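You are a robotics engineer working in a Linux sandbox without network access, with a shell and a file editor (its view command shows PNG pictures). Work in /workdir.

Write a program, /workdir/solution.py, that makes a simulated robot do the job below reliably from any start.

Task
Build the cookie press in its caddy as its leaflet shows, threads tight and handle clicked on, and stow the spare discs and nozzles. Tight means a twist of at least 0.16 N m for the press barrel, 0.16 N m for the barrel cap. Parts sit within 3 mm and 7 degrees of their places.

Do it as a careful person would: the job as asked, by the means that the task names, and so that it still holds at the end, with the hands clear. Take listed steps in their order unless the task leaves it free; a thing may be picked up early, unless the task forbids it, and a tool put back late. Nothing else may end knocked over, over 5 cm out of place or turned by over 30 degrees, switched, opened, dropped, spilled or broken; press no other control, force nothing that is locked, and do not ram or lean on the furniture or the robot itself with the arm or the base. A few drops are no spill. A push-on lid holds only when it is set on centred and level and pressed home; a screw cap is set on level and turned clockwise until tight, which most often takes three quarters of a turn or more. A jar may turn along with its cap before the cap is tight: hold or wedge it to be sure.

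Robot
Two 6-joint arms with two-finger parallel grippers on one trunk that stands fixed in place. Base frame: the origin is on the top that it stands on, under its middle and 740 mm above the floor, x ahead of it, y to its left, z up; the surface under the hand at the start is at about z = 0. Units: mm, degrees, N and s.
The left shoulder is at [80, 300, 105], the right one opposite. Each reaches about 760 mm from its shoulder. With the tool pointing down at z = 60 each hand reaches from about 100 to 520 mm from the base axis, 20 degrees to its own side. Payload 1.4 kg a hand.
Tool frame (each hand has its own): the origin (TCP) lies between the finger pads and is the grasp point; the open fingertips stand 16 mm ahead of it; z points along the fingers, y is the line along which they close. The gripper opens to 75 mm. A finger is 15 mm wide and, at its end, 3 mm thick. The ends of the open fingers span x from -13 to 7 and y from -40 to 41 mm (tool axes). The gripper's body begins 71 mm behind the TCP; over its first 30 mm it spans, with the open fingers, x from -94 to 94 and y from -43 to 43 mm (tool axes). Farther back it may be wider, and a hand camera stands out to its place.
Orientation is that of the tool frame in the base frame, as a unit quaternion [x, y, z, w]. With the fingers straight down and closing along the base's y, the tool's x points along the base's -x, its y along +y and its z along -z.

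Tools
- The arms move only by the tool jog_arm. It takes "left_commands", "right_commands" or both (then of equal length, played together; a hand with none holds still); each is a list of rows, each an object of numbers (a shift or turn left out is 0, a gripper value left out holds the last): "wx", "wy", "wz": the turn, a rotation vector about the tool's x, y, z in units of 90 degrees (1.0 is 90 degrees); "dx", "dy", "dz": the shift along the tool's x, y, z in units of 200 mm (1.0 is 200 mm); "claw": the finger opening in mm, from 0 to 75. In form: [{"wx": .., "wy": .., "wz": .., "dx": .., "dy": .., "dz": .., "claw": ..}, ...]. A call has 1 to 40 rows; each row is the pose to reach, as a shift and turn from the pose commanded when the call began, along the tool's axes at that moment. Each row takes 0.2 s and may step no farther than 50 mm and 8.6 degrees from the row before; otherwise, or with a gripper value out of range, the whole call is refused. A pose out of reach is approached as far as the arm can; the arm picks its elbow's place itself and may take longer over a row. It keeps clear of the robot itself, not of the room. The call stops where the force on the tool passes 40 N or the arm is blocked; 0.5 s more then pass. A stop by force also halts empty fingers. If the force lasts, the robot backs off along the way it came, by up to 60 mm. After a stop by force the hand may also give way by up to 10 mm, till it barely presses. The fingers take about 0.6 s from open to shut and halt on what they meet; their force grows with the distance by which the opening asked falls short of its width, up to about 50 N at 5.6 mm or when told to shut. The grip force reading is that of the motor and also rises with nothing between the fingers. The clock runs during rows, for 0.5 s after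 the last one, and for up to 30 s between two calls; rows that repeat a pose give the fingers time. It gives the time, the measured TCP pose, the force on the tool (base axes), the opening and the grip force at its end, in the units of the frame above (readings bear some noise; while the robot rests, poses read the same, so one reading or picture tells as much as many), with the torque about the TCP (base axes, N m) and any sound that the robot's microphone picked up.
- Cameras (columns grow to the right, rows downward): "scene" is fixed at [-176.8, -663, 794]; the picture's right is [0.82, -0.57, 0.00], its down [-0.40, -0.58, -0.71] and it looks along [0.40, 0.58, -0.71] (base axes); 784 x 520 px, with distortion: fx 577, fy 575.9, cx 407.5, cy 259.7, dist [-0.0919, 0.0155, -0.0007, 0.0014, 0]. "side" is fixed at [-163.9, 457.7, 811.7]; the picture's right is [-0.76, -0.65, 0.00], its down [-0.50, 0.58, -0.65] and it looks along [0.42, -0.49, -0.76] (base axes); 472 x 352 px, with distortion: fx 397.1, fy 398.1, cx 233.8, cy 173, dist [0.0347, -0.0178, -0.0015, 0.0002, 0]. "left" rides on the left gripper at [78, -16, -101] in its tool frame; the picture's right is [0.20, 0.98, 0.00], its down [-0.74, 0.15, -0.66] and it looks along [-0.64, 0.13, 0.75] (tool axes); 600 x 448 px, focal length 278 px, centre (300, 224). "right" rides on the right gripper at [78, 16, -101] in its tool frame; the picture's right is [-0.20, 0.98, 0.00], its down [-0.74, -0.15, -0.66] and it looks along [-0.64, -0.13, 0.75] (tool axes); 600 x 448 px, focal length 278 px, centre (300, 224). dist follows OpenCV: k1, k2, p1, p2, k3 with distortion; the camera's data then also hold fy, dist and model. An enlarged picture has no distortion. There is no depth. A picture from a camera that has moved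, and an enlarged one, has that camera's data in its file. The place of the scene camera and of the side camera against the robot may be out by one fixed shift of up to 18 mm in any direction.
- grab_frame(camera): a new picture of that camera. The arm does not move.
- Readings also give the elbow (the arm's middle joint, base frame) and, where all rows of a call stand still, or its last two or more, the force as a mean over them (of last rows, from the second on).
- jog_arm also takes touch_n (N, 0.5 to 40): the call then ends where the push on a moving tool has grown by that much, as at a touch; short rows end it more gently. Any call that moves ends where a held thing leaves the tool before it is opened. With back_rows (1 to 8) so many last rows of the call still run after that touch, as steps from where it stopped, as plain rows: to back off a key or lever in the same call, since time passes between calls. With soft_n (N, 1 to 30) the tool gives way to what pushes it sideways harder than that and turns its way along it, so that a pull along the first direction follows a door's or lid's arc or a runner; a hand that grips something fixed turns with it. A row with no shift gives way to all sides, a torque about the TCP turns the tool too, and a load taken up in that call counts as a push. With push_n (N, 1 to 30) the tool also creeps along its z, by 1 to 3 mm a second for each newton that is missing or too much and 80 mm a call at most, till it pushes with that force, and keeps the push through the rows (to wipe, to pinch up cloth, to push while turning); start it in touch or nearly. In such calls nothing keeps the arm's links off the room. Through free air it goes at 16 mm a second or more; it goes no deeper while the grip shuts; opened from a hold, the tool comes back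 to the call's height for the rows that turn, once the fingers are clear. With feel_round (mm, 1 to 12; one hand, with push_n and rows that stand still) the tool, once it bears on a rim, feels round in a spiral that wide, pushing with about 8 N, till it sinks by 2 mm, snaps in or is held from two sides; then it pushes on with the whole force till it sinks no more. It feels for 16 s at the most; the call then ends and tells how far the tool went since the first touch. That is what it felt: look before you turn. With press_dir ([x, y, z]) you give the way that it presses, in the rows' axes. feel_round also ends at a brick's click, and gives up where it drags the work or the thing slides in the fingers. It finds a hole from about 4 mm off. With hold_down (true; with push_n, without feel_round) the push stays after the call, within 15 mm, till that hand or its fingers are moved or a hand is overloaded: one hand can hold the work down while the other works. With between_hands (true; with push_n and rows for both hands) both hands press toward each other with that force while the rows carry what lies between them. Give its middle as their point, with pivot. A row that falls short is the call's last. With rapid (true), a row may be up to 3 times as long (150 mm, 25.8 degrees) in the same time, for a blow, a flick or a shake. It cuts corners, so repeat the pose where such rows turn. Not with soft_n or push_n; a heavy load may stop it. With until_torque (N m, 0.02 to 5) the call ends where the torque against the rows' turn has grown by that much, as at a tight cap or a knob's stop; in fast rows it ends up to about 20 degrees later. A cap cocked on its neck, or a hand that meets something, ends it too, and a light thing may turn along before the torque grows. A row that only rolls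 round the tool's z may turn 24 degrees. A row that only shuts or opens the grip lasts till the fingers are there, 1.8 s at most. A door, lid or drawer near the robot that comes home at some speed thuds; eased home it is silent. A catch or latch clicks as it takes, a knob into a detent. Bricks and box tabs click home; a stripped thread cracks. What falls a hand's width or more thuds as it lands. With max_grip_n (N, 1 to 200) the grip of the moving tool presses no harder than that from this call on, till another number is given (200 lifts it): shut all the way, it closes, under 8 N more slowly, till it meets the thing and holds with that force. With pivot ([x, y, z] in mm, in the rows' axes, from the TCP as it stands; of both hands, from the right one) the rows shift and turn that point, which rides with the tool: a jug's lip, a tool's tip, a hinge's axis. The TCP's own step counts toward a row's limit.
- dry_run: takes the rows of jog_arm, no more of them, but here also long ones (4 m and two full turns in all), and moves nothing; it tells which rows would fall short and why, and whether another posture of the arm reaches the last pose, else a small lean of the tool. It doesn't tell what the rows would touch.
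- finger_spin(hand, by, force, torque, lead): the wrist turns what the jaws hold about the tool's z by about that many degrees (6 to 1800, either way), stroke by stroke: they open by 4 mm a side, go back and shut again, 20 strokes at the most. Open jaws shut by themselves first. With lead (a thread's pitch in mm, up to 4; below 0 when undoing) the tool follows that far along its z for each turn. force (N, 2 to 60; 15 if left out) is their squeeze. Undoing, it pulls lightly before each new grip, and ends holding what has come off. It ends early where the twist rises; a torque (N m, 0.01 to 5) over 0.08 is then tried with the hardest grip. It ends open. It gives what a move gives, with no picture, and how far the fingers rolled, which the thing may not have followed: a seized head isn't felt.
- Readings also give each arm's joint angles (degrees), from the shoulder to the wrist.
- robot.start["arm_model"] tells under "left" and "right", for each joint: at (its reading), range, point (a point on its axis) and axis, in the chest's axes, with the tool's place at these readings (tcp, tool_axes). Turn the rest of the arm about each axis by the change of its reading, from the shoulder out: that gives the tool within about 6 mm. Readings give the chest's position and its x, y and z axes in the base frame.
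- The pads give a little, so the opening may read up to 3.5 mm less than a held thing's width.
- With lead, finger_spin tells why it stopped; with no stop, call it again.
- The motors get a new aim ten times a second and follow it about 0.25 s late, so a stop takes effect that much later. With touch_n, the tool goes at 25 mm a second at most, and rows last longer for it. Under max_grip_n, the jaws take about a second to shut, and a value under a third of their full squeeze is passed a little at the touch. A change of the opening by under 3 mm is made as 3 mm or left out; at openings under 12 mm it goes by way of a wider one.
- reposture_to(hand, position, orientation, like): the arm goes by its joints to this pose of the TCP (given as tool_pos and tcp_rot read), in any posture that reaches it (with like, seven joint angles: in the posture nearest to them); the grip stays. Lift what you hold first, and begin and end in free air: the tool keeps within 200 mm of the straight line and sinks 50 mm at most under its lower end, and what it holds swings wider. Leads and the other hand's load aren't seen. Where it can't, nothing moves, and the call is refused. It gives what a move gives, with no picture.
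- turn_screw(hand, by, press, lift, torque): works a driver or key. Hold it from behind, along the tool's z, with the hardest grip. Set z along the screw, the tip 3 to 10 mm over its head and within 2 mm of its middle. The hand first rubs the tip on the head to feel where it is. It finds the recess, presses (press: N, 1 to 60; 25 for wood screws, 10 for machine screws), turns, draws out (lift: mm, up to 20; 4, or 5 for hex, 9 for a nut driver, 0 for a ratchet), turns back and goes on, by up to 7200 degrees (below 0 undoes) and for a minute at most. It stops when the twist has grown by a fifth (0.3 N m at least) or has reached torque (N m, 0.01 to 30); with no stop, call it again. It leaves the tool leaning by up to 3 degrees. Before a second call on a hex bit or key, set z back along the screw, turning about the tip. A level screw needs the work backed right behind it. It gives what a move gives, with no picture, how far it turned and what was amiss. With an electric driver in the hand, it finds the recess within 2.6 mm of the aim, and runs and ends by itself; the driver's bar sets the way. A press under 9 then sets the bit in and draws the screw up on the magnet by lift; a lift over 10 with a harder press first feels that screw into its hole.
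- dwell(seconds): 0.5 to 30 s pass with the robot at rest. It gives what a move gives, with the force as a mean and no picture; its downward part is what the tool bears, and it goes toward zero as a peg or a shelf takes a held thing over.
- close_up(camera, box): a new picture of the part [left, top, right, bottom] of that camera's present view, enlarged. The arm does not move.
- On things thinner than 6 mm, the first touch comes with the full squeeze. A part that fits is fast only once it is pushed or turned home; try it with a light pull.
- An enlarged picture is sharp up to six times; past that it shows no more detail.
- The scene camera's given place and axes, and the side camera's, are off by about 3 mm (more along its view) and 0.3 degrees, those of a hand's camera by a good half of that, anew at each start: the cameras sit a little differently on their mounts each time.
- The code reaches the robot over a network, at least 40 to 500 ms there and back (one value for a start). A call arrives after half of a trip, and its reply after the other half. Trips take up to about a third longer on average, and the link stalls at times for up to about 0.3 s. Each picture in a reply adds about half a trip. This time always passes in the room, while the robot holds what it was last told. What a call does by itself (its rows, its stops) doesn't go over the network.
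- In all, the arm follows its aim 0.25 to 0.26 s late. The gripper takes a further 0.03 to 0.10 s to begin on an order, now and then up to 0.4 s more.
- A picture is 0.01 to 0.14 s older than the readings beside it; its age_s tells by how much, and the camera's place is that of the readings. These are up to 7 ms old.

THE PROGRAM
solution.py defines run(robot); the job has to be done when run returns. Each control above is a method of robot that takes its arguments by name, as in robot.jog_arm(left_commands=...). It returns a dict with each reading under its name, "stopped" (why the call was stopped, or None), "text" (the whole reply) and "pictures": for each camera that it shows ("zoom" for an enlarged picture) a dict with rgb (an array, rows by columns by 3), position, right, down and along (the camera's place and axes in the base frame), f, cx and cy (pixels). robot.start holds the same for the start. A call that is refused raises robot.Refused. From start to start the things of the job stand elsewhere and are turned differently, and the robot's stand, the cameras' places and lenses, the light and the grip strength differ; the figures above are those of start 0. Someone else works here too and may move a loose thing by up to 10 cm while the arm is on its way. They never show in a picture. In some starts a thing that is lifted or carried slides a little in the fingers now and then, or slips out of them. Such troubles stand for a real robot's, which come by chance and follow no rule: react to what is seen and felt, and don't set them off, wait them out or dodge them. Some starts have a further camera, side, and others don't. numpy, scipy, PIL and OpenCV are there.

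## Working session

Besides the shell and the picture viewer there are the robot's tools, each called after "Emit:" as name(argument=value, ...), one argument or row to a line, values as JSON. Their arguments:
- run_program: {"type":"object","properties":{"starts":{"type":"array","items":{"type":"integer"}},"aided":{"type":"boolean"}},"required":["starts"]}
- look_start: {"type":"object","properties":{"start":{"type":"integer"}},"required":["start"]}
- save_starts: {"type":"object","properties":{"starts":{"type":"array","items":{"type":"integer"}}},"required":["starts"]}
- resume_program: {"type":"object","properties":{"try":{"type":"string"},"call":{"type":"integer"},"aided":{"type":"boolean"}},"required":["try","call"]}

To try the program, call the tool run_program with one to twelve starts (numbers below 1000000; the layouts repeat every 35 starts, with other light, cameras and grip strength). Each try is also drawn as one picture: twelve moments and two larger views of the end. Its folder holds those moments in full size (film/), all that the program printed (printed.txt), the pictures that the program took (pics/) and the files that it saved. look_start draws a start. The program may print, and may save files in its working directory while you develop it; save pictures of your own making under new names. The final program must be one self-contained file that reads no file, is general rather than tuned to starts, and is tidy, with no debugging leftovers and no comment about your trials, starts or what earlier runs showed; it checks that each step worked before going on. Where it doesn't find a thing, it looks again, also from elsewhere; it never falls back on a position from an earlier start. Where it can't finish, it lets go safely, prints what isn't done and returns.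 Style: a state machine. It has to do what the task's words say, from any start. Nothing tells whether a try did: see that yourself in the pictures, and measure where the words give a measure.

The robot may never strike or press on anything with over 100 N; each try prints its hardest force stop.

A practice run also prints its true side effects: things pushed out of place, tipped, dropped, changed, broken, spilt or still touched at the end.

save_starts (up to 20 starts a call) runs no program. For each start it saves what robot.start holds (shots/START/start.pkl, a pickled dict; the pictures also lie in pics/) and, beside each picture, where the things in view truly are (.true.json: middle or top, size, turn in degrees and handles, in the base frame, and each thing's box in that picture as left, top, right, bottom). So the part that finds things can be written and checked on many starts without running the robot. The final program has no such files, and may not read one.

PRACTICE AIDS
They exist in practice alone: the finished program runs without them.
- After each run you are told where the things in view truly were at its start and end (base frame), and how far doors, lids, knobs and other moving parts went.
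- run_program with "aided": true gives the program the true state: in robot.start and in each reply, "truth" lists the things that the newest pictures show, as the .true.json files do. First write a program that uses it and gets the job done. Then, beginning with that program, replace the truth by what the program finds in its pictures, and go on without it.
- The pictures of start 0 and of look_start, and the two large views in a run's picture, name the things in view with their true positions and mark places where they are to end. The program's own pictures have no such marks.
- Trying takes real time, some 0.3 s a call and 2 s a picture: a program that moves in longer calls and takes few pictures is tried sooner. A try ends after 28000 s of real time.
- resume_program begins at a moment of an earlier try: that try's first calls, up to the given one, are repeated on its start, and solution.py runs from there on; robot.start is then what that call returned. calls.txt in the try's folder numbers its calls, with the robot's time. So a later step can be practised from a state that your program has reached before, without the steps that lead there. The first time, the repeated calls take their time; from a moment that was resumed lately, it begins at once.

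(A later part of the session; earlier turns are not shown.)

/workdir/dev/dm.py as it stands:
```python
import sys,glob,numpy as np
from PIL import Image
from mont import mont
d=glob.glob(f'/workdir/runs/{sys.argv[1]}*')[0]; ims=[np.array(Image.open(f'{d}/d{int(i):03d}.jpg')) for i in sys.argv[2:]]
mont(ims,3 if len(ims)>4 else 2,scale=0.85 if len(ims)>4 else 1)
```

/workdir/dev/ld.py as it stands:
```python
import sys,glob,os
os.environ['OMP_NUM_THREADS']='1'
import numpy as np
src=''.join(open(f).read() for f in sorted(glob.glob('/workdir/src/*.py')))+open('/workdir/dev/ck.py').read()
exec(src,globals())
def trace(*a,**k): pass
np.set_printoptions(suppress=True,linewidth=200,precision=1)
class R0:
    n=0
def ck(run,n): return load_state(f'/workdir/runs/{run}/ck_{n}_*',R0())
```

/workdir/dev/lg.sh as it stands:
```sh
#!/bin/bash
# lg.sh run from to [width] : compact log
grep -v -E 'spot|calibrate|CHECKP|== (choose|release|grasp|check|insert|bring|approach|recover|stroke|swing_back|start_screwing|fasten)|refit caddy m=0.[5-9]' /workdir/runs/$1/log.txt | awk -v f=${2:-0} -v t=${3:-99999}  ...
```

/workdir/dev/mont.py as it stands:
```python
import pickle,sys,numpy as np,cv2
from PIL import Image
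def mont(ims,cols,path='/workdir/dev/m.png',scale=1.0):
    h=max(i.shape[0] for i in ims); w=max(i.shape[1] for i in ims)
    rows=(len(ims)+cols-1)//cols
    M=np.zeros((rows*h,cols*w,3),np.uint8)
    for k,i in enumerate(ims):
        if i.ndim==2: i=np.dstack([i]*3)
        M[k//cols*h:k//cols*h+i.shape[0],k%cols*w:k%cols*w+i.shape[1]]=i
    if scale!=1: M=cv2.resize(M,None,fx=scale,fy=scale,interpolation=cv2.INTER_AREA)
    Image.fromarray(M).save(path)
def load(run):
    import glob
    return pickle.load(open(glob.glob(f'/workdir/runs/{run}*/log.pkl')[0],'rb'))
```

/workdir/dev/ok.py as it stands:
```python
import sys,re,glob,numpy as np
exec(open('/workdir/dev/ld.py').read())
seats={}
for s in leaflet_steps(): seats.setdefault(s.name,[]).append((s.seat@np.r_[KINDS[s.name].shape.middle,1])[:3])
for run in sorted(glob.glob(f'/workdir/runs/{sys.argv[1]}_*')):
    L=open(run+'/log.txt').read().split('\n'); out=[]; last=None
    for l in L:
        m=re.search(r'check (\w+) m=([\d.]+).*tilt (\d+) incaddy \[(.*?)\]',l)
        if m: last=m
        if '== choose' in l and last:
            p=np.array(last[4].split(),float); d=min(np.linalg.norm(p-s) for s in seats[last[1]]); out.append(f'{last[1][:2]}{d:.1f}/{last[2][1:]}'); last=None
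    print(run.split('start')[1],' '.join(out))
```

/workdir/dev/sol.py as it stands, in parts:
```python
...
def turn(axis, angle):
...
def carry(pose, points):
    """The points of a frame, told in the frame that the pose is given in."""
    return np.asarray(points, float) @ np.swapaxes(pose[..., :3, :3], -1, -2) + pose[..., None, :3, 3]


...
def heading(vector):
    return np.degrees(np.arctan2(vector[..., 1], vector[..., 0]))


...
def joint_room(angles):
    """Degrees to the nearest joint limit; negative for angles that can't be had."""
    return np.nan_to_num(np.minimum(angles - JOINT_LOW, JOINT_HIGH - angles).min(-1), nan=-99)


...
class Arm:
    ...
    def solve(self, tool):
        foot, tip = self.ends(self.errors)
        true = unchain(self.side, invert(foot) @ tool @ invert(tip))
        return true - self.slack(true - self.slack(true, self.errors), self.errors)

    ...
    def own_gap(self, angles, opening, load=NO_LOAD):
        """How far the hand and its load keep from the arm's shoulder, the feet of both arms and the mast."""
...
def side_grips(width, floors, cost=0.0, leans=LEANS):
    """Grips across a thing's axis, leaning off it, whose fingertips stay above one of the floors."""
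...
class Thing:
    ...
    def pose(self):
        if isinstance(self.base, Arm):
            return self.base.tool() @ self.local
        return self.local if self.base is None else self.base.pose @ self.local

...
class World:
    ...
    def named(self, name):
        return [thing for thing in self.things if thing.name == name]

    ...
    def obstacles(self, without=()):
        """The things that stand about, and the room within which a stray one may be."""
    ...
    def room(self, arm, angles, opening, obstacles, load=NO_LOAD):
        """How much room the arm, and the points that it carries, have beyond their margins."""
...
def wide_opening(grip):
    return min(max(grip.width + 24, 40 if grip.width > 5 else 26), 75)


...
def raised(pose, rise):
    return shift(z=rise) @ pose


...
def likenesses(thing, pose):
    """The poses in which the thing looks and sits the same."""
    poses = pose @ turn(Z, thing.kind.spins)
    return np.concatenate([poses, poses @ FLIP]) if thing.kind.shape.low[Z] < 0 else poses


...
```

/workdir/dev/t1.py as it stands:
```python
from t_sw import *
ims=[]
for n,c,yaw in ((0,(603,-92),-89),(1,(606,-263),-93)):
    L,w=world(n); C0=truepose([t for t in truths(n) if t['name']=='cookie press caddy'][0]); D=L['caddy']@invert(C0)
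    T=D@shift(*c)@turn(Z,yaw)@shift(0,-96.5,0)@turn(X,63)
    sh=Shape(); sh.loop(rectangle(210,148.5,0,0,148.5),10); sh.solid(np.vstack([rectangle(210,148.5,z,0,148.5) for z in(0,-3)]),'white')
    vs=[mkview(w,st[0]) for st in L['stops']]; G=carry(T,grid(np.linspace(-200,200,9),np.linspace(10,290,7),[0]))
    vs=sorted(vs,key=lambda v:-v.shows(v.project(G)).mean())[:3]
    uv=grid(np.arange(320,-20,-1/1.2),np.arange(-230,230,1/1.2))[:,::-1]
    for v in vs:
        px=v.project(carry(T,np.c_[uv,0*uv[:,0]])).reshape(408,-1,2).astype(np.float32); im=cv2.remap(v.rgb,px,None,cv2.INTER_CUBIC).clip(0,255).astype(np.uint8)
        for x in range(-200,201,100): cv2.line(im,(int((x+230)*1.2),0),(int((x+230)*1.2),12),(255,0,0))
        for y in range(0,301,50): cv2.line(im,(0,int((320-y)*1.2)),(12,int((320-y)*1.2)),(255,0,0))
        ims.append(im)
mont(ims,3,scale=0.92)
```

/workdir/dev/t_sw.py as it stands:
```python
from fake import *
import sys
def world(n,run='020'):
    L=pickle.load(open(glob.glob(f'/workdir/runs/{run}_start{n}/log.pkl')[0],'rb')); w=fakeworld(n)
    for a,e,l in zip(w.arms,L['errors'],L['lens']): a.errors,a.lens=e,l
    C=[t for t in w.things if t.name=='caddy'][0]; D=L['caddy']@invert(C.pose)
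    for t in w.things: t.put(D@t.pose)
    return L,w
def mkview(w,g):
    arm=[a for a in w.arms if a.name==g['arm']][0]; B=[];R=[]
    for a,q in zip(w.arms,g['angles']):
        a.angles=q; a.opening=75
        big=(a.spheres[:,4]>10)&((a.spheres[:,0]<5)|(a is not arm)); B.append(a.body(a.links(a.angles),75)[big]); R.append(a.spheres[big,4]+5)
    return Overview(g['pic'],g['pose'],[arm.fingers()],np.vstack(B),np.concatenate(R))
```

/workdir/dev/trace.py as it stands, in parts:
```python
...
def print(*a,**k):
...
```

```bash
cd /workdir; python dev/ok.py 045; dev/lg.sh 045_start624318 200 470 170; ls runs/045_start624318/*.pkl | grep ck_
```

```text
130533 gr0.9/.60 bl1.5/.70 ye0.7/.67 pu1.4/.77 no1.1/.75 no0.4/.69 no0.5/.65 no0.9/.79 ri0.0/.55 re0.0/.74 ba0.5/.72 pl1.4/.83 ca0.0/.75 ha1.0/.69
180582 gr2.7/.73 bl1.7/.69 ye1.2/.75 pu2.0/.74 no0.5/.70 no0.4/.70 no1.0/.74 no1.1/.82 ri0.0/.50 re1.0/.74 ba0.5/.69 pl1.0/.75 ca0.0/.77 ha1.0/.68
283486 gr1.6/.69 bl1.6/.71 ye2.4/.83 pu1.4/.72 no1.3/.65 no1.2/.74 no1.2/.77 no1.1/.75 ri1.0/.46 re0.0/.67 ba0.5/.73 pl1.0/.80 ca1.0/.70 ha1.0/.66
427089 gr1.4/.68 bl1.3/.77 ye2.3/.75 pu2.0/.78 no0.8/.71 no0.5/.80 no0.6/.69 no0.0/.76 ri0.0/.51 re0.0/.76 ba0.5/.75 pl0.0/.80 ca0.0/.79 ha1.0/.66
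437382 gr1.9/.76 bl1.2/.75 ye2.4/.69 pu1.9/.66 no0.3/.73 no0.4/.73 no0.1/.74 no0.3/.77 ri1.4/.56 re1.4/.78 ba1.1/.75 pl0.0/.79 ca0.0/.68 ha1.0/.68
538670 gr0.8/.76 bl1.2/.75 ye1.5/.74 pu2.3/.69 no0.7/.73 no0.5/.69 no1.2/.74 no1.0/.68 ri1.0/.53 re1.0/.74 ba0.5/.74 pl1.0/.80 ca0.0/.77 ha1.0/.64
60181 gr2.1/.70 bl1.5/.73 ye1.9/.71 pu1.4/.74 no0.4/.81 no0.5/.75 no0.5/.78 no0.4/.79 ri0.0/.52 re0.0/.62 ba0.5/.73 pl1.4/.82 ca0.0/.71 ha0.2/.63
624318 gr1.9/.79 bl0.8/.68 ye0.2/.75 pu1.7/.69 no0.9/.70 no0.4/.71 no1.1/.66 no1.1/.72
204 down 4.0 [-0.3 0.9 4.1 -0.2 -0.1 0 ] [0.2 -0.4 0.6] 
205 down -5.0 [-0.1 -0.1 -0.2 -0.7 -0.4 0.1] [0.5 -1.4 2 ] 
210 [58] check purple m=0.69 off [-1.9 2.7 1.5 0 0.6 0.6] err [-2.1 1 1.5] tilt 90 incaddy [-65.7 -19.7 34 ]
210 == vet nozzle
210 plan nozzle right lean 0 final 4 from [390.4 -206.4 0 ]
213 [59] approach nozzle m=0.75 moved [-1.6 4.7 -0.5] err [-0.1 3.8 -0.5] tilt 0 incaddy [-6.3 107.3 20 ]
218 grasp 20.6 [0.2 0.1 -0.9 0.1 0.2 -0.2]
221 [61] in hand nozzle m=0.68 moved [0.2 -0.2 -0.2 -0.2 0.3 0 ] err [0.5 -0.3 -0.3] tilt 1 incaddy [65.8 20.7 88 ]
229 down 4.0 [-0.3 -0.3 3.6 -0.1 -0.1 0 ] [0.2 1.1 0.5] 
230 down -5.0 [0 -0.3 -0.5 -0.1 -0.2 0 ] [0.8 0.5 5.6] 
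234 [64] check nozzle m=0.70 off [-0.1 -0.3 -0.6 0.2 0.3 0 ] err [0.3 0.5 -0.6] tilt 0 incaddy [66.9 23.7 34 ]
234 == vet nozzle
234 plan nozzle right lean 0 final 5 from [199.2 -175.8 0 ]
236 [65] approach nozzle m=0.72 moved [-0.8 1.9 -0.2] err [-0.8 0.6 -0.2] tilt 0 incaddy [-38.9 -82.7 20 ]
242 grasp 20.6 [0.2 0.4 0.2 0.2 0 -0.1]
245 [67] in hand nozzle m=0.60 moved [0.4 -0.1 0 -0.1 0 0 ] err [0.4 0 -0.4] tilt 0 incaddy [65.2 -23.3 86 ]
245 [68] slid nozzle m=0.60 moved [0.6 -0.2 -0.4 0 0.2 0 ] err [0.7 0 -0.8] tilt 0 incaddy [65.2 -23.3 86 ]
254 down 4.0 [-0.2 -0.5 4.3 0 0 -0.1] [1.4 0.3 0.3] 
255 down -5.0 [0.5 0.6 -0.5 0 0 0 ] [1.2 -0.2 5.6] 
259 [71] check nozzle m=0.71 off [0.3 -0.1 -0.4 0 0.3 0 ] err [0.7 0.1 -0.4] tilt 0 incaddy [66.3 -22.3 34 ]
259 == vet nozzle
259 plan nozzle right lean 0 final 3 from [390.4 -206.3 0 ]
261 [72] approach nozzle m=0.09 moved [9.9 25.1 0 ] err [93 97 -14] tilt 0 incaddy [66.9 23.7 34 ]
261 !! the nozzle part is not where it was
262 == seek nozzle
271 == vet nozzle
271 plan nozzle right lean 40 final 34 from [392 187.7 0 ]
274 [75] approach nozzle m=0.77 moved [-5.8 4.2 0.1] err [-3 3.3 0.1] tilt 0 incaddy [-398.2 115 20 ]
283 grasp 20.9 [0.3 -0.4 0.6 0 -0.1 -0.1]
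286 [77] in hand nozzle m=0.85 moved [-0.2 -0.1 0.6 0 0.6 0 ] err [0.1 0.3 1.2] tilt 0 incaddy [112.9 23.1 85 ]
294 down 4.0 [0.3 0.4 11.7 0 -0.7 -0.1] [-6.8 0.2 10.8] 
296 down stirred [1.4 0.1 9.9 0.2 -1.4 -0.1] [-6.5 0.2 9.1] 
297 down -5.0 [2.9 0.4 5.4 0 -1.9 -0.2] [-4.8 0.5 7.6] 
299 down stirred [2.6 0.2 4.3 0.1 -2 -0.2] [-5.3 1.9 8.1] 
301 down stirred [1.1 0.3 4.8 0 -1.8 0.4] [-4.6 -0.8 8.2] 
301 == miss nozzle
303 !! the nozzle part did not go in
304 == replan nozzle
305 == witness nozzle
310 [81] in hand nozzle m=0.35 moved [3.8 1.2 -1.4 3.1 9.7 0.3] err [-0.4 -1 -0.7] tilt 20 incaddy [112.6 32 87 ]
310 [82] slid nozzle m=0.47 moved [2.1 3.7 0 8.6 17.6 0.2] err [0.5 -0.4 -0.1] tilt 20 incaddy [112.6 32 87 ]
319 down 4.0 [4.4 -2.1 13 -0.8 -1.5 -0.3] [-0.5 -0.6 2.8] 
321 down stirred [8.2 -3.1 12.1 -1.1 -2.4 -0.6] [0 0.3 2.1] 
323 down stirred [-0.8 -1.3 11.8 -1.4 -2.1 -0.8] [-0.6 -1 3.7] 
323 == miss nozzle
325 !! the nozzle part did not go in
326 == replan nozzle
327 == witness nozzle
332 [85] in hand nozzle m=0.38 moved [-0.6 3.3 5.9 -0.9 0.1 0 ] err [-8.7 1.4 6.7] tilt 20 incaddy [112.6 32 86 ]
332 [86] slid nozzle m=0.56 moved [2.4 3.9 6.5 -11.4 16.1 0.3] err [-0.3 5.5 6 ] tilt 20 incaddy [112.6 32 86 ]
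332 == abandon nozzle
334 [87] in hand nozzle m=0.65 moved [0.3 0 2 -2.5 1.9 0 ] err [-5.8 -1 2 ] tilt 20 incaddy [54.3 131.1 72 ]
334 == set_down nozzle
343 == vet nozzle
343 plan nozzle right lean 0 final 6 from [410 -264.7 0 ]
345 [88] approach nozzle m=0.82 moved [-2.6 -7.3 -0.6] err [-6.5 -2.3 -0.6] tilt 0 incaddy [60.3 129 20 ]
356 grasp 20.6 [0.1 -0.3 -3 -0.1 0.2 0.3]
358 == witness nozzle
363 [91] in hand nozzle m=0.37 moved [-4.3 8.5 7 1 -1.5 0 ] err [-11.9 6.4 6.3] tilt 0 incaddy [111.6 31.1 89 ]
363 [92] slid nozzle m=0.65 moved [10.1 -0.2 -1.5 0.3 0.4 0 ] err [3.2 -2.1 -2.1] tilt 0 incaddy [111.6 31.1 89 ]
363 == replan nozzle
364 == witness nozzle
369 [95] in hand nozzle m=0.59 moved [-2.4 3.8 1.4 0.4 0.3 0 ] err [0.3 -0.7 -0.2] tilt 0 incaddy [108.4 22.1 89 ]
369 [96] slid nozzle m=0.58 moved [-0.5 1.8 -0.6 0.4 0.1 0 ] err [2 -2.7 -2.2] tilt 0 incaddy [108.4 22.1 89 ]
378 down 4.0 [-0.7 0.3 7.6 0.2 -0.3 0 ] [-0.5 0.5 0.8] 
379 down -5.0 [-0.2 0.1 -0.5 0.2 -0.1 0 ] [0.4 0.8 5.5] 
383 [98] check nozzle m=0.66 off [-0.1 -0.4 0.1 0.3 0.1 0 ] err [0.9 -0.1 0.1] tilt 0 incaddy [114.4 23 34 ]
383 == vet nozzle
383 plan nozzle right lean 40 final 39 from [227.9 220.6 0 ]
385 [99] approach nozzle m=0.79 moved [-7.1 2.6 0.7] err [-11.2 1.4 0.7] tilt 0 incaddy [-434 -51.4 20 ]
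390 grasp 20.6 [0.5 -0.5 -0.4 0 0.1 -0.2]
393 [101] in hand nozzle m=0.84 moved [0.1 0 -0.1 0.6 0.8 0 ] err [0.4 -0.7 0.7] tilt 0 incaddy [110.7 -20.9 87 ]
399 down 4.0 [0.2 0.3 11.1 0.1 -0.1 0 ] [-4 1.4 8.1] 
401 down stirred [0.3 0.5 1.1 0.2 -0.1 0.1] [0.2 -0.3 -0.6] 
402 down -5.0 [0.2 0.5 0.2 0 -0.1 0.2] [-4.1 0.7 7.4] 
406 [104] check nozzle m=0.72 off [0 0 -0.2 0.2 0.2 0 ] err [1.1 -0.4 -0.2] tilt 0 incaddy [113.6 -23 34 ]
406 == review ring
408 [105] approach ring m=0.69 moved [0 0 0.3] err [-1.6 -2.4 0.3] tilt 0 incaddy [82.7 -132.5 14 ]
410 !! there is no way to take the ring part to its place
410 == review ring
412 [106] approach ring m=0.58 moved [1.7 0.2 0.1] err [0 -2.3 0.1] tilt 0 incaddy [82.7 -132.5 14 ]
414 !! there is no way to take the ring part to its place
414 == vet ring
415 == review ring
417 [107] approach ring m=0.75 moved [-1.8 0.1 0.1] err [-1.7 -2.3 0.1] tilt 0 incaddy [82.7 -132.5 14 ]
419 !! there is no way to take the ring part to its place
419 == review ring
421 [108] approach ring m=0.73 moved [0.4 -0.2 -0.1] err [-1.3 -2.4 -0.1] tilt 0 incaddy [82.7 -132.5 14 ]
423 !! there is no way to take the ring part to its place
423 == review ring
425 [109] approach ring m=0.77 moved [-1.4 0.4 0.2] err [-2.6 -1.9 0.2] tilt 0 incaddy [82.7 -132.5 14 ]
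429 !! there is no way to take the ring part to its place
429 == review ring
431 [110] approach ring m=0.58 moved [2.7 -0.4 0.2] err [-0.1 -2.4 0.2] tilt 0 incaddy [82.7 -132.5 14 ]
433 !! there is no way to take the ring part to its place
433 == vet ring
436 plan ring right lean 0 final 32 from [147.5 -296.7 0 ]
437 !! the right arm was stopped on its way
437 !! stopped: stopped in row 14 (right hand): the arm was blocked (arm near the robot's body); the commanded pose is now the measured one None
439 == vet ring
440 == review ring
443 [111] approach ring m=0.67 moved [-1.7 0.2 0.2] err [-1.7 -2.2 0.2] tilt 0 incaddy [82.7 -132.5 14 ]
445 !! there is no way to take the ring part to its place
445 == review ring
448 [112] approach ring m=0.76 moved [0.1 0.3 0.3] err [-1.6 -2 0.3] tilt 0 incaddy [82.7 -132.5 14 ]
450 !! there is no way to take the ring part to its place
450 == review ring
452 [113] approach ring m=0.72 moved [0.4 -0.4 -0.4] err [-1.2 -2.4 -0.4] tilt 0 incaddy [82.7 -132.5 14 ]
454 !! there is no way to take the ring part to its place
454 == review ring
456 [114] approach ring m=0.76 moved [-1.3 0.4 -0.1] err [-2.4 -1.9 -0.1] tilt 0 incaddy [82.7 -132.5 14 ]
458 !! there is no way to take the ring part to its place
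458 == review ring
460 [115] approach ring m=0.56 moved [2.7 -0.3 0.4] err [0.1 -2.2 0.4] tilt 0 incaddy [82.7 -132.5 14 ]
462 !! there is no way to take the ring part to its place
464 !! Not done: ring, red, barrel, plunger, cap, handle
464 clock 10:02:58 rss 419
runs/045_start624318/ck_119_choose_green.pkl
runs/045_start624318/ck_151_choose_blue.pkl
runs/045_start624318/ck_181_choose_yellow.pkl
runs/045_start624318/ck_210_choose_purple.pkl
runs/045_start624318/ck_234_choose_nozzle.pkl
runs/045_start624318/ck_259_choose_nozzle.pkl
runs/045_start624318/ck_262_choose_nozzle.pkl
runs/045_start624318/ck_271_choose_nozzle.pkl
runs/045_start624318/ck_304_choose_nozzle.pkl
runs/045_start624318/ck_31_take_stock_green.pkl
runs/045_start624318/ck_326_choose_nozzle.pkl
runs/045_start624318/ck_343_choose_nozzle.pkl
runs/045_start624318/ck_383_choose_nozzle.pkl
runs/045_start624318/ck_406_choose_nozzle.pkl
runs/045_start624318/ck_410_choose_ring.pkl
runs/045_start624318/ck_414_choose_ring.pkl
runs/045_start624318/ck_415_choose_ring.pkl
runs/045_start624318/ck_419_choose_ring.pkl
runs/045_start624318/ck_423_choose_ring.pkl
runs/045_start624318/ck_429_choose_ring.pkl
runs/045_start624318/ck_433_choose_ring.pkl
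runs/045_start624318/ck_439_choose_ring.pkl
runs/045_start624318/ck_440_choose_ring.pkl
runs/045_start624318/ck_445_choose_ring.pkl
runs/045_start624318/ck_450_choose_ring.pkl
runs/045_start624318/ck_454_choose_ring.pkl
runs/045_start624318/ck_458_choose_ring.pkl
runs/045_start624318/ck_462_choose_ring.pkl
runs/045_start624318/ck_90_choose_green.pkl
```

View /workdir/runs/045_start624318/film.png

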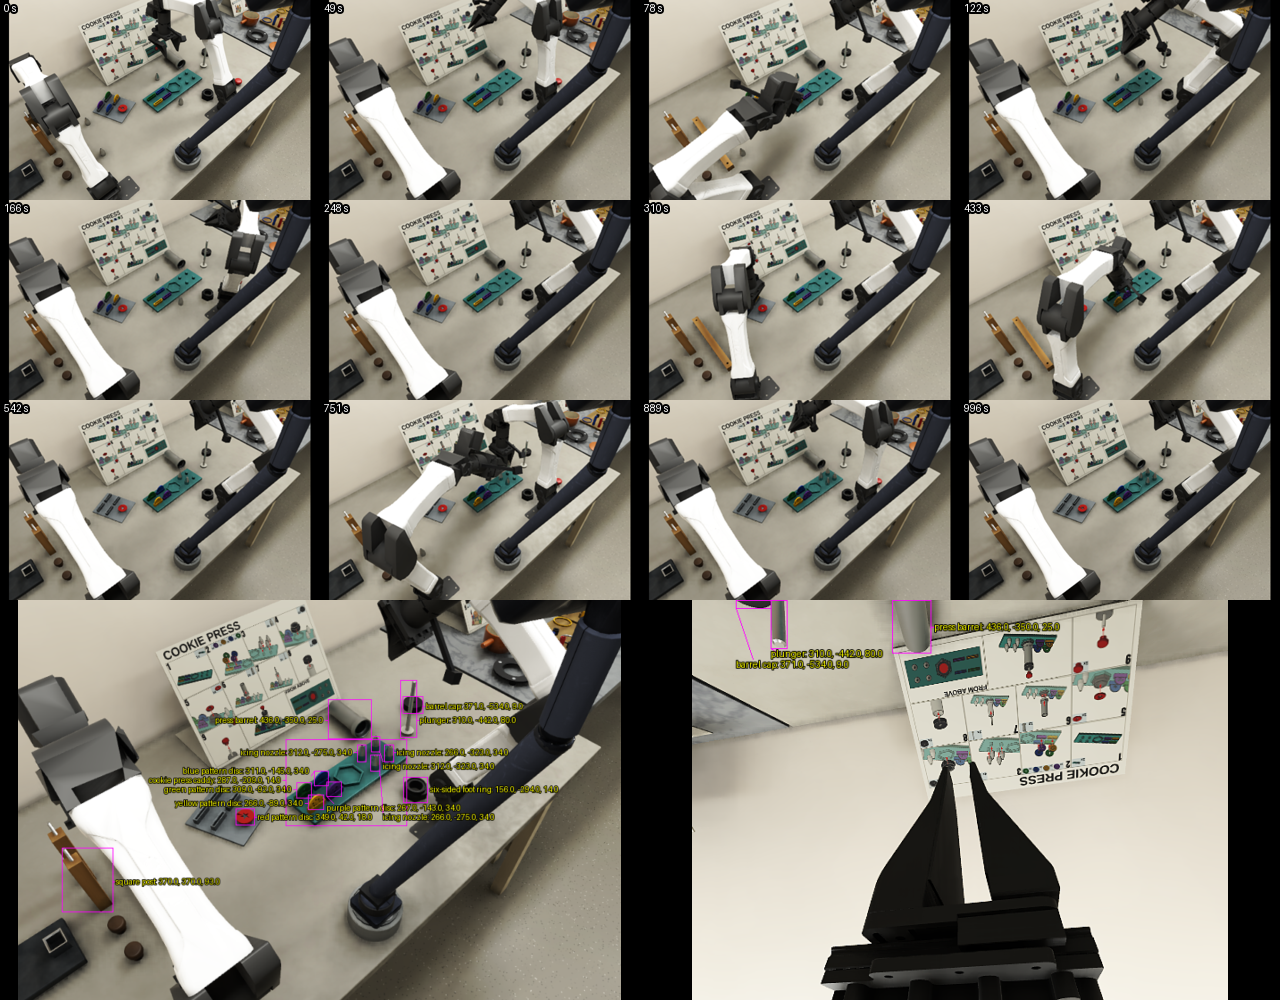

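```bash
cd /workdir; for d in runs/0[2-4]*; do s=${d##*start}; if [ $((s % 35)) = 23 ]; then echo $d; grep -E 'plan ring|Not done|built' $d/log.txt | cut -c1-140; fi; done; cat dev/ld.py; cat dev/lay.txt | sed -n 1,3p | cut -c1-400; sed -n '433,440p' runs/045_start624318/calls.txt
```

```text
runs/035_start23
383    plan ring right lean -15 final 39 from [ 146.9 -297.2    0. ]
664 !! The press is built and the spare parts are stowed.
runs/045_start624318
436    plan ring right lean 0 final 32 from [ 147.5 -296.7    0. ]
464 !! Not done: ring, red, barrel, plunger, cap, handle
import sys,glob,os
os.environ['OMP_NUM_THREADS']='1'
import numpy as np
src=''.join(open(f).read() for f in sorted(glob.glob('/workdir/src/*.py')))+open('/workdir/dev/ck.py').read()
exec(src,globals())
def trace(*a,**k): pass
np.set_printoptions(suppress=True,linewidth=200,precision=1)
class R0:
    n=0
def ck(run,n): return load_state(f'/workdir/runs/{run}/ck_{n}_*',R0())
0 True cap(427,-373) blue(387,121) caddy(308,-163 y-109 t0) drilled rail(350,390) green(448,77) N(125,173) N(151,86) N(172,332) N(482,266) plunger(250,-516) hdl(438,-264) barrel(211,-401 y-179 t93) purple(430,134) red(348,79 y-73 t0) ring(147,-150) yellow(405,63)
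1 True cap(143,-381) blue(379,85) caddy(283,-197 y-89 t0) green(413,18) N(111,-139) N(183,-290) N(220,58) N(385,193) plunger(332,-618) hdl(207,-591) barrel(417,-209 y6 t93) purple(424,77) red(325,65 y-100 t0) ring(348,-412) square post(370,370) yellow(369,25)
2 True cap(402,-420) blue(362,211) caddy(210,-105 y-41 t0) disc drainer(367,183 y-69 t0) green(425,171) N(191,118) N(232,311) N(341,61) N(509,249) plunger(409,-21) hdl(401,-312) barrel(421,-167 y108 t93) purple(404,227) red(325,166 y-69 t0) ring(166,-368) yellow(383,155)
433 903.3 s grab_frame
434 904.3 s dry_run
435 904.5 s dry_run
436 904.6 s dry_run
437 908.1 s jog_arm
438 909.0 s reposture_to
439 910.8 s jog_arm
440 911.2 s dry_run
```

```bash
cd /workdir/dev; cat > /tmp/r1.py <<'EOF'
from ld import *
def table(job,name,dar=0):
    W=job.world; W.daring=dar; th=W.named(name)[0]; print(th.pose[:3,3],heading(th.pose[:3,X]))
    obs=W.obstacles([th])+[(th.shape,th.pose)]
    for arm in job.arms:
        print(arm.name,'errors',arm.errors.round(1))
        for g in th.kind.grips:
            places=likenesses(th,th.pose); tools=places@g.pose
            top=carry(th.pose,th.kind.skin)[:,Z].max()
            rises=np.maximum(top+16-carry(tools,[[-6.5,0,16],[7,0,16]])[...,Z].min(1),40)
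            A=arm.solve(raised(tools[:,None],rises[:,None]*[0,.3,.65,1]))
            for i,a in enumerate(A):
                if joint_room(a).min()>0:
                    print(' ',g.lean,i,a[0].round(0),'jr',joint_room(a).min().round(1),'room',W.room(arm,a,wide_opening(g),obs),'own',arm.own_gap(a,wide_opening(g)))
for run,n in (('045_start624318',406),('035_start23',None)):
    if n is None:
        n=max(int(f.split('ck_')[1].split('_')[0]) for f in glob.glob(f'../runs/{run}/ck_*') if int(f.split('ck_')[1].split('_')[0])<=383)
    job=ck(run,n)
    for a in job.arms: a.__dict__.setdefault('barred',[])
    table(job,'ring')
EOF
PYTHONPATH=. python /tmp/r1.py; ../dev/lg.sh 035_start23 370 400 150
```

```text
370 [97] approach ring m=0.75 moved [-0.7 -0.8 -1.3] err [-2.5 -0.6 -1.3] tilt 0 incaddy [81.2 -137.9 14 ]
374 !! there is no way to take the ring part to its place
375 == review ring
377 [98] approach ring m=0.70 moved [1.8 0.1 -1.4] err [-0.8 -0.5 -1.4] tilt 0 incaddy [81.2 -137.9 14 ]
383 !! there is no way to take the ring part to its place
383 plan ring right lean -15 final 39 from [146.9 -297.2 0 ]
385 [99] approach ring m=0.72 moved [-1.1 -0.5 -1.5] err [-2 -0.8 -1.5] tilt 0 incaddy [81.2 -137.9 14 ]
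390 grasp 50.9 [-0.1 -0.3 0.7 0 0 0.1]
393 [101] in hand ring m=0.51 moved [0 -0.2 0.3 -0.2 -0.2 0 ] err [0.3 0.7 -1.2] tilt 1 incaddy [-1 0 61]
393 [102] slid ring m=0.51 moved [0 -0.2 0.3 -0.2 -0.2 0 ] err [0.3 0.7 -1.2] tilt 1 incaddy [-1 0 61]Traceback (most recent call last):
  File "/tmp/r1.py", line 1, in <module>
    from ld import *
  File "/workdir/dev/ld.py", line 5, in <module>
    exec(src,globals())
    ~~~~^^^^^^^^^^^^^^^
  File "<string>", line 9, in <module>
ModuleNotFoundError: No module named 'cv2'
```

```bash
cd /workdir/dev; echo $PYTHONPATH; cp /tmp/r1.py t1.py; python t1.py
```

```text
[ 145.9 -296.9    0. ] -78.74790475394855
left errors [ 1.   0.  -0.1 -1.2 -0.5 -2.7  0.   0.1  0.1  0.4  1.1  0.  -0.8 -0.1  0.1 -0.1 -1.1 -0.  -0.3  0.1  1.1 -0.   0.   0. ]
  40 0 [ 85.  58.  45.  44. 113.  34.] jr 29.5 room [-83.  -87.8 -96.3 -88.3] own [-7.7  4.3 18.3 32.3]
  40 5 [ 76.  55.  50.  39.  70. -22.] jr 37.8 room [-74.7 -71.2 -65.8 -62.2] own [19.2 19.7 20.4 24.5]
  50 0 [ 87.  49.  67.  22. 119.  31.] jr 58.0 room [-84.1 -91.2 -92.6 -94.1] own [-23.  -20.6  -6.6   7.4]
  50 5 [ 75.  47.  71.  17.  65. -19.] jr 62.9 room [-63.1 -60.  -57.6 -54.8] own [19.9 20.1 20.7 24.1]
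  60 0 [ 89.  45.  81.   2. 125.  27.] jr 53.4 room [-90.9 -91.5 -97.  -90.6] own [-23.  -23.  -23.  -18.2]
  60 5 [ 73.  43.  86.  -4.  60. -15.] jr 58.4 room [-49.1 -48.1 -48.7 -47. ] own [20.  20.5 21.2 23.8]
  70 0 [ 90.  44.  92. -19. 130.  21.] jr 48.4 room [-92.5 -96.8 -91.2 -91. ] own [-23. -23. -23. -23.]
  70 5 [ 72.  43.  96. -25.  57. -10.] jr 54.6 room [-47.9 -36.7 -39.6 -39.2] own [20.1 20.9 21.4 23.5]
right errors [-1.   0.9  0.   1.9 -0.9 -2.3  0.   0.1  0.   0.5  1.3 -0.   0.8  0.2  0.  -0.  -1.4 -0.  -0.6  0.4  1.   0.   0.  -0. ]
  0 0 [-13. -33. 150.  61.  91.  37.] jr 16.5 room [ 8.5 10.5 17.  27.4] own [ -7.8 -10.1  -9.5  -8.2]
  0 1 [  6. -30. 149.  59.  91.  -4.] jr 18.3 room [ 8.5 10.5 17.  27.4] own [-47.2 -42.3 -39.7 -29.5]
  0 2 [ 24. -36. 151.  63.  90. -46.] jr 15.0 room [ 8.5 10.5 17.  27.4] own [-20.7 -23.9 -23.2 -20.9]
  0 3 [ 31. -50. 155.  73.  90. -99.] jr 6.4 room [ 8.5 10.5 17.  27.4] own [-45.9 -54.2 -51.2 -46.7]
  0 5 [-26. -45. 154.  69.  91.  84.] jr 9.4 room [ 8.5 10.5 17.  27.4] own [-36.1 -41.  -39.6 -34.9]
  10 0 [ -3. -44. 152.  63.  98.  47.] jr 16.2 room [ 8.6 10.9 17.4 27.8] own [-18.7 -21.1 -19.9 -16.3]
  10 1 [  4. -44. 153.  60.  89.  -6.] jr 19.3 room [ 8.6 10.9 17.4 27.8] own [-47.7 -46.  -51.8 -41. ]
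  10 2 [  9. -44. 152.  65.  82. -60.] jr 13.8 room [ 8.6 10.9 17.4 27.8] own [-29.5 -32.8 -31.2 -27. ]
  10 5 [ -5. -44. 152.  72. 101. 106.] jr 6.7 room [ 8.6 10.9 17.4 27.8] own [-38.2 -38.9 -36.5 -31.7]
  20 0 [ 14. -52. 154.  66. 108.  62.] jr 14.1 room [ 8.8 10.9 17.4 27.9] own [-27.3 -30.8 -29.8 -23.9]
  20 1 [ -0. -59. 156.  61.  87.  -9.] jr 19.1 room [ 8.8 10.9 17.4 27.9] own [-35.3 -40.2 -53.1 -50.4]
  20 2 [-10. -46. 153.  69.  71. -79.] jr 10.4 room [ 8.8 10.9 17.4 27.9] own [-34.8 -39.2 -37.8 -32.4]
  30 0 [ 37. -52. 155.  72. 120.  86.] jr 8.1 room [ 8.9 10.9 17.4 27.9] own [-34.3 -37.4 -38.4 -32.6]
  30 1 [-10. -74. 158.  65.  80. -17.] jr 14.3 room [ 8.9 10.9 17.4 27.9] own [-33.  -35.7 -38.9 -44.8]
  30 2 [ -31.  -41.  153.   74.   62. -102.] jr 4.5 room [ 8.9 10.9 17.4 27.9] own [-34.9 -41.2 -41.9 -36.6]
  40 1 [-50. -80. 160.  78.  57. -54.] jr 7.9 room [ 8.8 10.9 17.4 27.7] own [-39.2 -38.8 -33.4 -24.3]
  -15 0 [-22. -16. 145.  63.  85.  27.] jr 14.4 room [-1.4  9.6 17.4 27.9] own [9.  6.8 4.3 2.3]
  -15 1 [  7. -11. 142.  63.  92.  -3.] jr 14.6 room [-3.3  8.5 17.4 27.9] own [-26.8 -25.1 -18.5 -15. ]
  -15 2 [ 37. -20. 147.  63.  99. -32.] jr 14.0 room [ 8.7 10.9 17.4 27.9] own [ -5.8  -8.9 -10.3 -10.5]
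  -15 3 [ 66. -45. 157.  71. 103. -63.] jr 6.9 room [ 8.7 10.9 17.4 27.9] own [-37.4 -44.4 -49.6 -47.9]
  -15 5 [-52. -35. 155.  67.  79.  58.] jr 10.2 room [ 8.7 10.9 17.4 27.9] own [-30.9 -36.1 -38.9 -36.3]
  -30 0 [-27.   2. 139.  66.  81.  21.] jr 11.3 room [-20.7 -20.5 -16.5  -8.6] own [12.4 12.8 14.6  9.3]
  -30 1 [  8.   6. 134.  68.  93.  -1.] jr 10.1 room [-19.9 -16.8  -2.8  11.2] own [-7.2 -4.6 -5.5 -3.1]
  -30 2 [ 44.  -2. 143.  65. 104. -23.] jr 12.0 room [ 8.9 11.  17.5 28.1] own [-2.6  0.5  1.4 -2.4]
  -30 3 [ 87. -27. 158.  68. 110. -39.] jr 7.7 room [ 8.9 11.  17.5 28.1] own [-35.4 -38.  -46.1 -52.9]
  -30 5 [-67. -17. 154.  65.  73.  40.] jr 10.8 room [ 8.9 11.  17.5 28.1] own [-27.5 -35.3 -39.8 -37. ]
  -45 0 [-30.  18. 133.  71.  79.  15.] jr 7.6 room [-49.6 -49.6 -49.5 -49.5] own [10.6 11.3 12.9 10.8]
  -45 1 [  9.  23. 127.  74.  93.  -0.] jr 5.1 room [-29.4 -27.4 -23.4 -16. ] own [7.5 6.4 7.4 5.4]
  -45 2 [ 48.  15. 138.  68. 107. -16.] jr 9.4 room [-13.7  -3.6   8.5  19.8] own [-1.8 -2.8 -3.1 -0.2]
  -45 3 [ 98.  -4. 157.  63. 114. -24.] jr 10.8 room [-10.    2.   16.   28.2] own [-40.6 -36.1 -42.7 -49.5]
  -45 5 [-74.   3. 151.  63.  69.  28.] jr 11.9 room [-10.    2.   16.   28.2] own [-20.2 -25.  -33.2 -36.4]
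  -60 0 [-32.  34. 127.  76.  77.  11.] jr 3.5 room [-57.5 -57.5 -57.5 -57.5] own [ 9.4 10.5 11.4  9.6]
  -60 1 [  9.  38. 121.  80.  94.   0.] jr 0.1 room [-41.5 -38.4 -32.1 -29.6] own [18.6 15.  12.3 11.3]
  -60 2 [ 51.  31. 132.  73. 109. -10.] jr 6.3 room [-29.4 -27.3 -22.2 -13. ] own [ 0.2 -2.  -2.  -2.9]
  -60 3 [103.  20. 153.  60. 116. -15.] jr 14.6 room [-34.  -25.  -11.4   2.6] own [-34.3 -38.2 -36.8 -42.6]
  -60 5 [-78.  24. 146.  64.  66.  19.] jr 12.8 room [-29.4 -25.  -11.4   2.6] own [-20.  -20.  -20.1 -27.9]
[ 146.9 -297.2    0. ] -18.633391368270733
left errors [ 1.   0.  -0.  -1.2 -0.4 -2.7  0.   0.1  0.1  0.5  1.2  0.  -0.7  0.1 -0.  -0.1 -1.1 -0.  -0.6 -0.1  1.2 -0.1  0.   0. ]
  40 4 [ 76.  55.  50.  39.  70. -22.] jr 37.1 room [-73.9 -70.3 -64.9 -61.4] own [19.8 20.3 21.  25.2]
  40 5 [ 85.  58.  45.  44. 112.  34.] jr 29.3 room [-82.5 -87.5 -95.3 -87.6] own [-7.5  4.5 18.5 32.5]
  50 4 [ 75.  47.  71.  17.  65. -19.] jr 62.7 room [-62.4 -59.3 -56.8 -54. ] own [20.5 20.7 21.4 24.8]
  50 5 [ 87.  49.  67.  22. 119.  31.] jr 58.0 room [-83.7 -90.3 -92.6 -93.9] own [-23.  -20.4  -6.4   7.6]
  60 4 [ 73.  43.  85.  -4.  60. -15.] jr 58.2 room [-48.5 -47.5 -48.  -46.3] own [20.7 21.1 21.8 24.5]
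  60 5 [ 89.  45.  81.   2. 124.  27.] jr 53.6 room [-90.  -91.3 -96.3 -89.6] own [-23.  -23.  -23.  -17.9]
  70 4 [ 72.  43.  96. -25.  57. -10.] jr 54.4 room [-47.9 -36.2 -39.  -38.6] own [20.9 21.6 22.  24.3]
  70 5 [ 90.  44.  92. -19. 129.  21.] jr 48.6 room [-92.4 -96.3 -90.4 -90.6] own [-23. -23. -23. -23.]
right errors [-1.1  0.8 -0.1  1.9 -0.9 -2.3  0.   0.1  0.   0.5  1.3 -0.   0.7 -0.  -0.2  0.1 -1.4 -0.  -0.4  0.2  1.3 -0.   0.  -0. ]
  0 0 [  6. -29. 149.  59.  91.  -4.] jr 18.3 room [ 8.5 10.5 17.  27.4] own [-47.1 -41.6 -39.  -29. ]
  0 1 [ 24. -36. 151.  63.  90. -46.] jr 15.1 room [ 8.5 10.5 17.  27.4] own [-20.4 -23.4 -22.8 -20.4]
  0 2 [ 31. -50. 155.  73.  90. -99.] jr 6.4 room [ 8.5 10.5 17.  27.4] own [-45.8 -54.1 -51.1 -46.6]
  0 4 [-25. -45. 154.  69.  92.  85.] jr 9.5 room [ 8.5 10.5 17.  27.4] own [-35.4 -40.  -38.6 -33.9]
  0 5 [-13. -33. 150.  61.  91.  37.] jr 16.6 room [ 8.5 10.5 17.  27.4] own [-7.1 -9.3 -8.6 -7.3]
  10 0 [  4. -43. 152.  59.  89.  -6.] jr 19.4 room [ 8.6 10.9 17.4 27.8] own [-48.3 -45.5 -51.  -40.7]
  10 1 [ 10. -44. 152.  65.  82. -60.] jr 13.9 room [ 8.6 10.9 17.4 27.8] own [-29.1 -32.3 -30.7 -26.5]
  10 4 [ -4. -43. 152.  72. 101. 106.] jr 6.8 room [ 8.6 10.9 17.4 27.8] own [-37.5 -38.  -35.4 -30.7]
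  10 5 [ -2. -43. 152.  63.  98.  47.] jr 16.4 room [ 8.6 10.9 17.4 27.8] own [-17.9 -20.3 -19.  -15.4]
  20 0 [  0. -58. 156.  61.  87.  -9.] jr 19.2 room [ 8.8 10.9 17.4 27.9] own [-36.2 -40.2 -53.4 -50.8]
  20 1 [ -9. -46. 153.  69.  71. -79.] jr 10.6 room [ 8.8 10.9 17.4 27.9] own [-34.5 -38.8 -37.2 -31.8]
  20 5 [ 14. -51. 154.  66. 108.  62.] jr 14.2 room [ 8.8 10.9 17.4 27.9] own [-26.6 -30.  -28.9 -23. ]
  30 0 [ -9. -73. 158.  65.  81. -16.] jr 14.6 room [ 8.9 10.9 17.4 27.9] own [-33.8 -36.5 -39.9 -46.3]
  30 1 [ -30.  -41.  153.   74.   62. -102.] jr 4.7 room [ 8.9 10.9 17.4 27.9] own [-34.7 -40.9 -41.5 -36.1]
  30 5 [ 37. -51. 155.  71. 120.  86.] jr 8.4 room [ 8.9 10.9 17.4 27.9] own [-33.3 -36.6 -37.5 -31.8]
  40 0 [-47. -81. 160.  76.  58. -50.] jr 7.0 room [ 8.8 10.9 17.4 27.9] own [-38.7 -38.2 -32.8 -23.7]
  -15 0 [  8. -10. 141.  63.  92.  -2.] jr 14.6 room [-1.   9.8 17.4 27.9] own [-26.1 -24.4 -17.7 -14.4]
  -15 1 [ 37. -20. 147.  63.  99. -32.] jr 14.1 room [ 8.7 10.9 17.4 27.9] own [ -5.5  -8.6 -10.  -10.2]
  -15 2 [ 66. -45. 157.  71. 104. -64.] jr 6.9 room [ 8.7 10.9 17.4 27.9] own [-37.5 -44.1 -49.2 -47.6]
  -15 4 [-51. -35. 154.  67.  79.  58.] jr 10.4 room [ 8.7 10.9 17.4 27.9] own [-30.2 -35.3 -38.  -35.3]
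  -15 5 [-22. -15. 145.  63.  85.  27.] jr 14.5 room [ 1.4 10.9 17.4 27.9] own [9.6 7.4 5.1 3.1]
  -30 0 [  8.   7. 134.  68.  93.  -1.] jr 10.0 room [-19.  -16.8  -2.8  11.2] own [-6.4 -4.1 -4.9 -2.4]
  -30 1 [ 44.  -2. 143.  65. 104. -23.] jr 12.0 room [ 8.9 11.  17.5 28.1] own [-2.4  0.7  1.6 -2.2]
  -30 2 [ 87. -27. 158.  68. 111. -39.] jr 7.7 room [ 8.9 11.  17.5 28.1] own [-35.9 -37.9 -46.1 -52.9]
  -30 4 [-66. -17. 153.  65.  73.  40.] jr 10.9 room [ 8.9 11.  17.5 28.1] own [-27.1 -34.7 -38.8 -36. ]
  -30 5 [-27.   2. 139.  66.  81.  21.] jr 11.2 room [-25.1 -24.8 -20.3 -11.6] own [13.  13.5 15.1  9.9]
  -45 0 [  9.  23. 127.  74.  93.  -0.] jr 4.9 room [-29.4 -27.4 -23.4 -16. ] own [8.  7.  8.1 5.8]
  -45 1 [ 48.  15. 137.  68. 107. -16.] jr 9.3 room [-11.3  -2.8  10.4  21.1] own [-1.5 -2.7 -2.9  0. ]
  -45 2 [ 98.  -3. 157.  63. 114. -25.] jr 10.8 room [-10.    2.   16.   28.2] own [-40.9 -36.2 -42.4 -49.1]
  -45 4 [-74.   3. 151.  63.  69.  28.] jr 11.9 room [-10.    2.   16.   28.2] own [-19.4 -24.7 -32.6 -35.6]
  -45 5 [-30.  19. 133.  71.  79.  16.] jr 7.4 room [-53.6 -53.5 -53.5 -53.5] own [11.3 12.1 13.5 11.6]
  -60 1 [ 51.  32. 132.  73. 109. -10.] jr 6.2 room [-29.4 -27.3 -22.3 -13.1] own [ 0.2 -1.8 -1.8 -2.9]
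  -60 2 [103.  20. 153.  60. 116. -15.] jr 14.6 room [-34.  -25.  -11.4   2.6] own [-35.  -38.9 -36.8 -42.8]
  -60 4 [-78.  24. 146.  64.  66.  19.] jr 12.7 room [-29.4 -25.  -11.4   2.6] own [-20.  -20.  -20.  -27.5]
  -60 5 [-31.  35. 127.  76.  77.  11.] jr 3.3 room [-53.1 -53.1 -53.1 -53.1] own [10.2 11.4 12.1 10.5]
```

```bash
cd /workdir/dev; cat > t1.py <<'EOF'
from ld import *
job=ck('045_start624318',406); W=job.world; th=W.named('ring')[0]; arm=job.arms[1]
obs=W.obstacles([th])+[(th.shape,th.pose)]
top=28
for floor,w in((11.5,52),(21.5,47)):
  for g in side_grips(w,[floor],leans=(0,-8,-15,-22,-30,-45)):
    sp=np.arange(0,360,10); tools=th.pose@turn(Z,30+sp)@g.pose
    A=arm.solve(raised(tools[:,None],40*np.array([0,.3,.65,1])))
    out=[]
    for s,a in zip(sp,A):
        if joint_room(a).min()>2:
            r=W.room(arm,a,wide_opening(g),obs).min(); o=arm.own_gap(a,wide_opening(g)).min()
            if o>-6 and r>-8: out.append(f'{s}:r{r:.0f}/o{o:.0f}')
    print(floor,g.lean,' '.join(out))
EOF
python t1.py
```

```text
11.5 0 10:r9/o-1
11.5 -8 0:r9/o-2 10:r9/o6 20:r9/o-3
11.5 -15 0:r-1/o2 10:r-2/o10 20:r3/o2 30:r-4/o-6 110:r9/o-6 350:r9/o-6
11.5 -22 20:r-5/o10 350:r5/o-2
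11.5 -30 120:r9/o-3 340:r7/o-6
11.5 -45 130:r-2/o-3 340:r-2/o1
21.5 0 10:r8/o-1 20:r8/o-2
21.5 -8 0:r8/o-1 10:r8/o6 20:r8/o2
21.5 -15 0:r8/o2 10:r7/o9 20:r8/o9 30:r6/o-1 110:r8/o-2 350:r8/o-5
21.5 -22 0:r-1/o5 10:r-5/o11 20:r5/o11 30:r-5/o3 40:r-1/o-4 110:r8/o-4 350:r8/o-2
21.5 -30 110:r8/o-4 120:r8/o-3 340:r7/o-6
21.5 -45 100:r-8/o-3 110:r-8/o-3 120:r-5/o-3 130:r7/o-5 340:r2/o-1
```

```bash
cd /workdir; awk '$1>=283 && $1<=303' runs/045_start624318/log.txt | cut -c1-170;  awk '$1>=390 && $1<=406' runs/045_start624318/log.txt | cut -c1-170; cd dev; python dm.py 045_start624318 76 78 100 102
```

```text
283    grasp 20.9 [ 0.3 -0.4  0.6  0.  -0.1 -0.1]
284 == bring nozzle t=560.8 real=915
286    [76] refit caddy m=0.77 moved [ 1.7 -0.2  1.5  0.4  0.1 -0.3] 
286    [77] in hand nozzle m=0.85 moved [-0.2 -0.1  0.6  0.   0.6 -0. ] err [0.1 0.3 1.2] tilt 0 incaddy [112.9  23.1  85. ]
286 == insert nozzle t=None real=929
290    [78] refit caddy m=0.73 moved [-0.2  0.2  1.7  0.6  0.1  0.2] 
294    down 4.0 [ 0.3  0.4 11.7  0.  -0.7 -0.1] [-6.8  0.2 10.8] 
296    down stirred [ 1.4  0.1  9.9  0.2 -1.4 -0.1] [-6.5  0.2  9.1] 
297    down -5.0 [ 2.9  0.4  5.4  0.  -1.9 -0.2] [-4.8  0.5  7.6] 
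299    down stirred [ 2.6  0.2  4.3  0.1 -2.  -0.2] [-5.3  1.9  8.1] 
301    down stirred [ 1.1  0.3  4.8 -0.  -1.8  0.4] [-4.6 -0.8  8.2] 
301 == miss nozzle t=599.5 real=990
303 !! Setback: the nozzle part did not go in
303 == recover nozzle t=602.5 real=996
390    grasp 20.6 [ 0.5 -0.5 -0.4 -0.   0.1 -0.2]
391 == bring nozzle t=789.3 real=1291
393    [100] refit caddy m=0.77 moved [ 1.6 -1.6  1.4  0.2 -0.1 -0.4] 
393    [101] in hand nozzle m=0.84 moved [ 0.1 -0.  -0.1  0.6  0.8  0. ] err [ 0.4 -0.7  0.7] tilt 0 incaddy [110.7 -20.9  87. ]
393 == insert nozzle t=None real=1309
397    [102] refit caddy m=0.73 moved [-0.3  0.3  1.9  0.4 -0.1  0.2] 
399    down 4.0 [ 0.2  0.3 11.1  0.1 -0.1  0. ] [-4.   1.4  8.1] 
401    down stirred [ 0.3  0.5  1.1  0.2 -0.1  0.1] [ 0.2 -0.3 -0.6] 
402    down -5.0 [ 0.2  0.5  0.2  0.  -0.1  0.2] [-4.1  0.7  7.4] 
402 == release nozzle t=812.3 real=1342
405 == check nozzle t=816.7 real=1346
406    [103] refit caddy m=0.74 moved [-0.1  0.9  2.1  0.2 -0.1  0.1] 
406    [104] check nozzle m=0.72 off [ 0.   0.  -0.2  0.2  0.2 -0. ] err [ 1.1 -0.4 -0.2] tilt 0 incaddy [113.6 -23.   34. ]
406 == choose nozzle t=None real=1348
406 !! CHECKPOINT choose_nozzle call 406
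406 == review ring t=None real=1348
```

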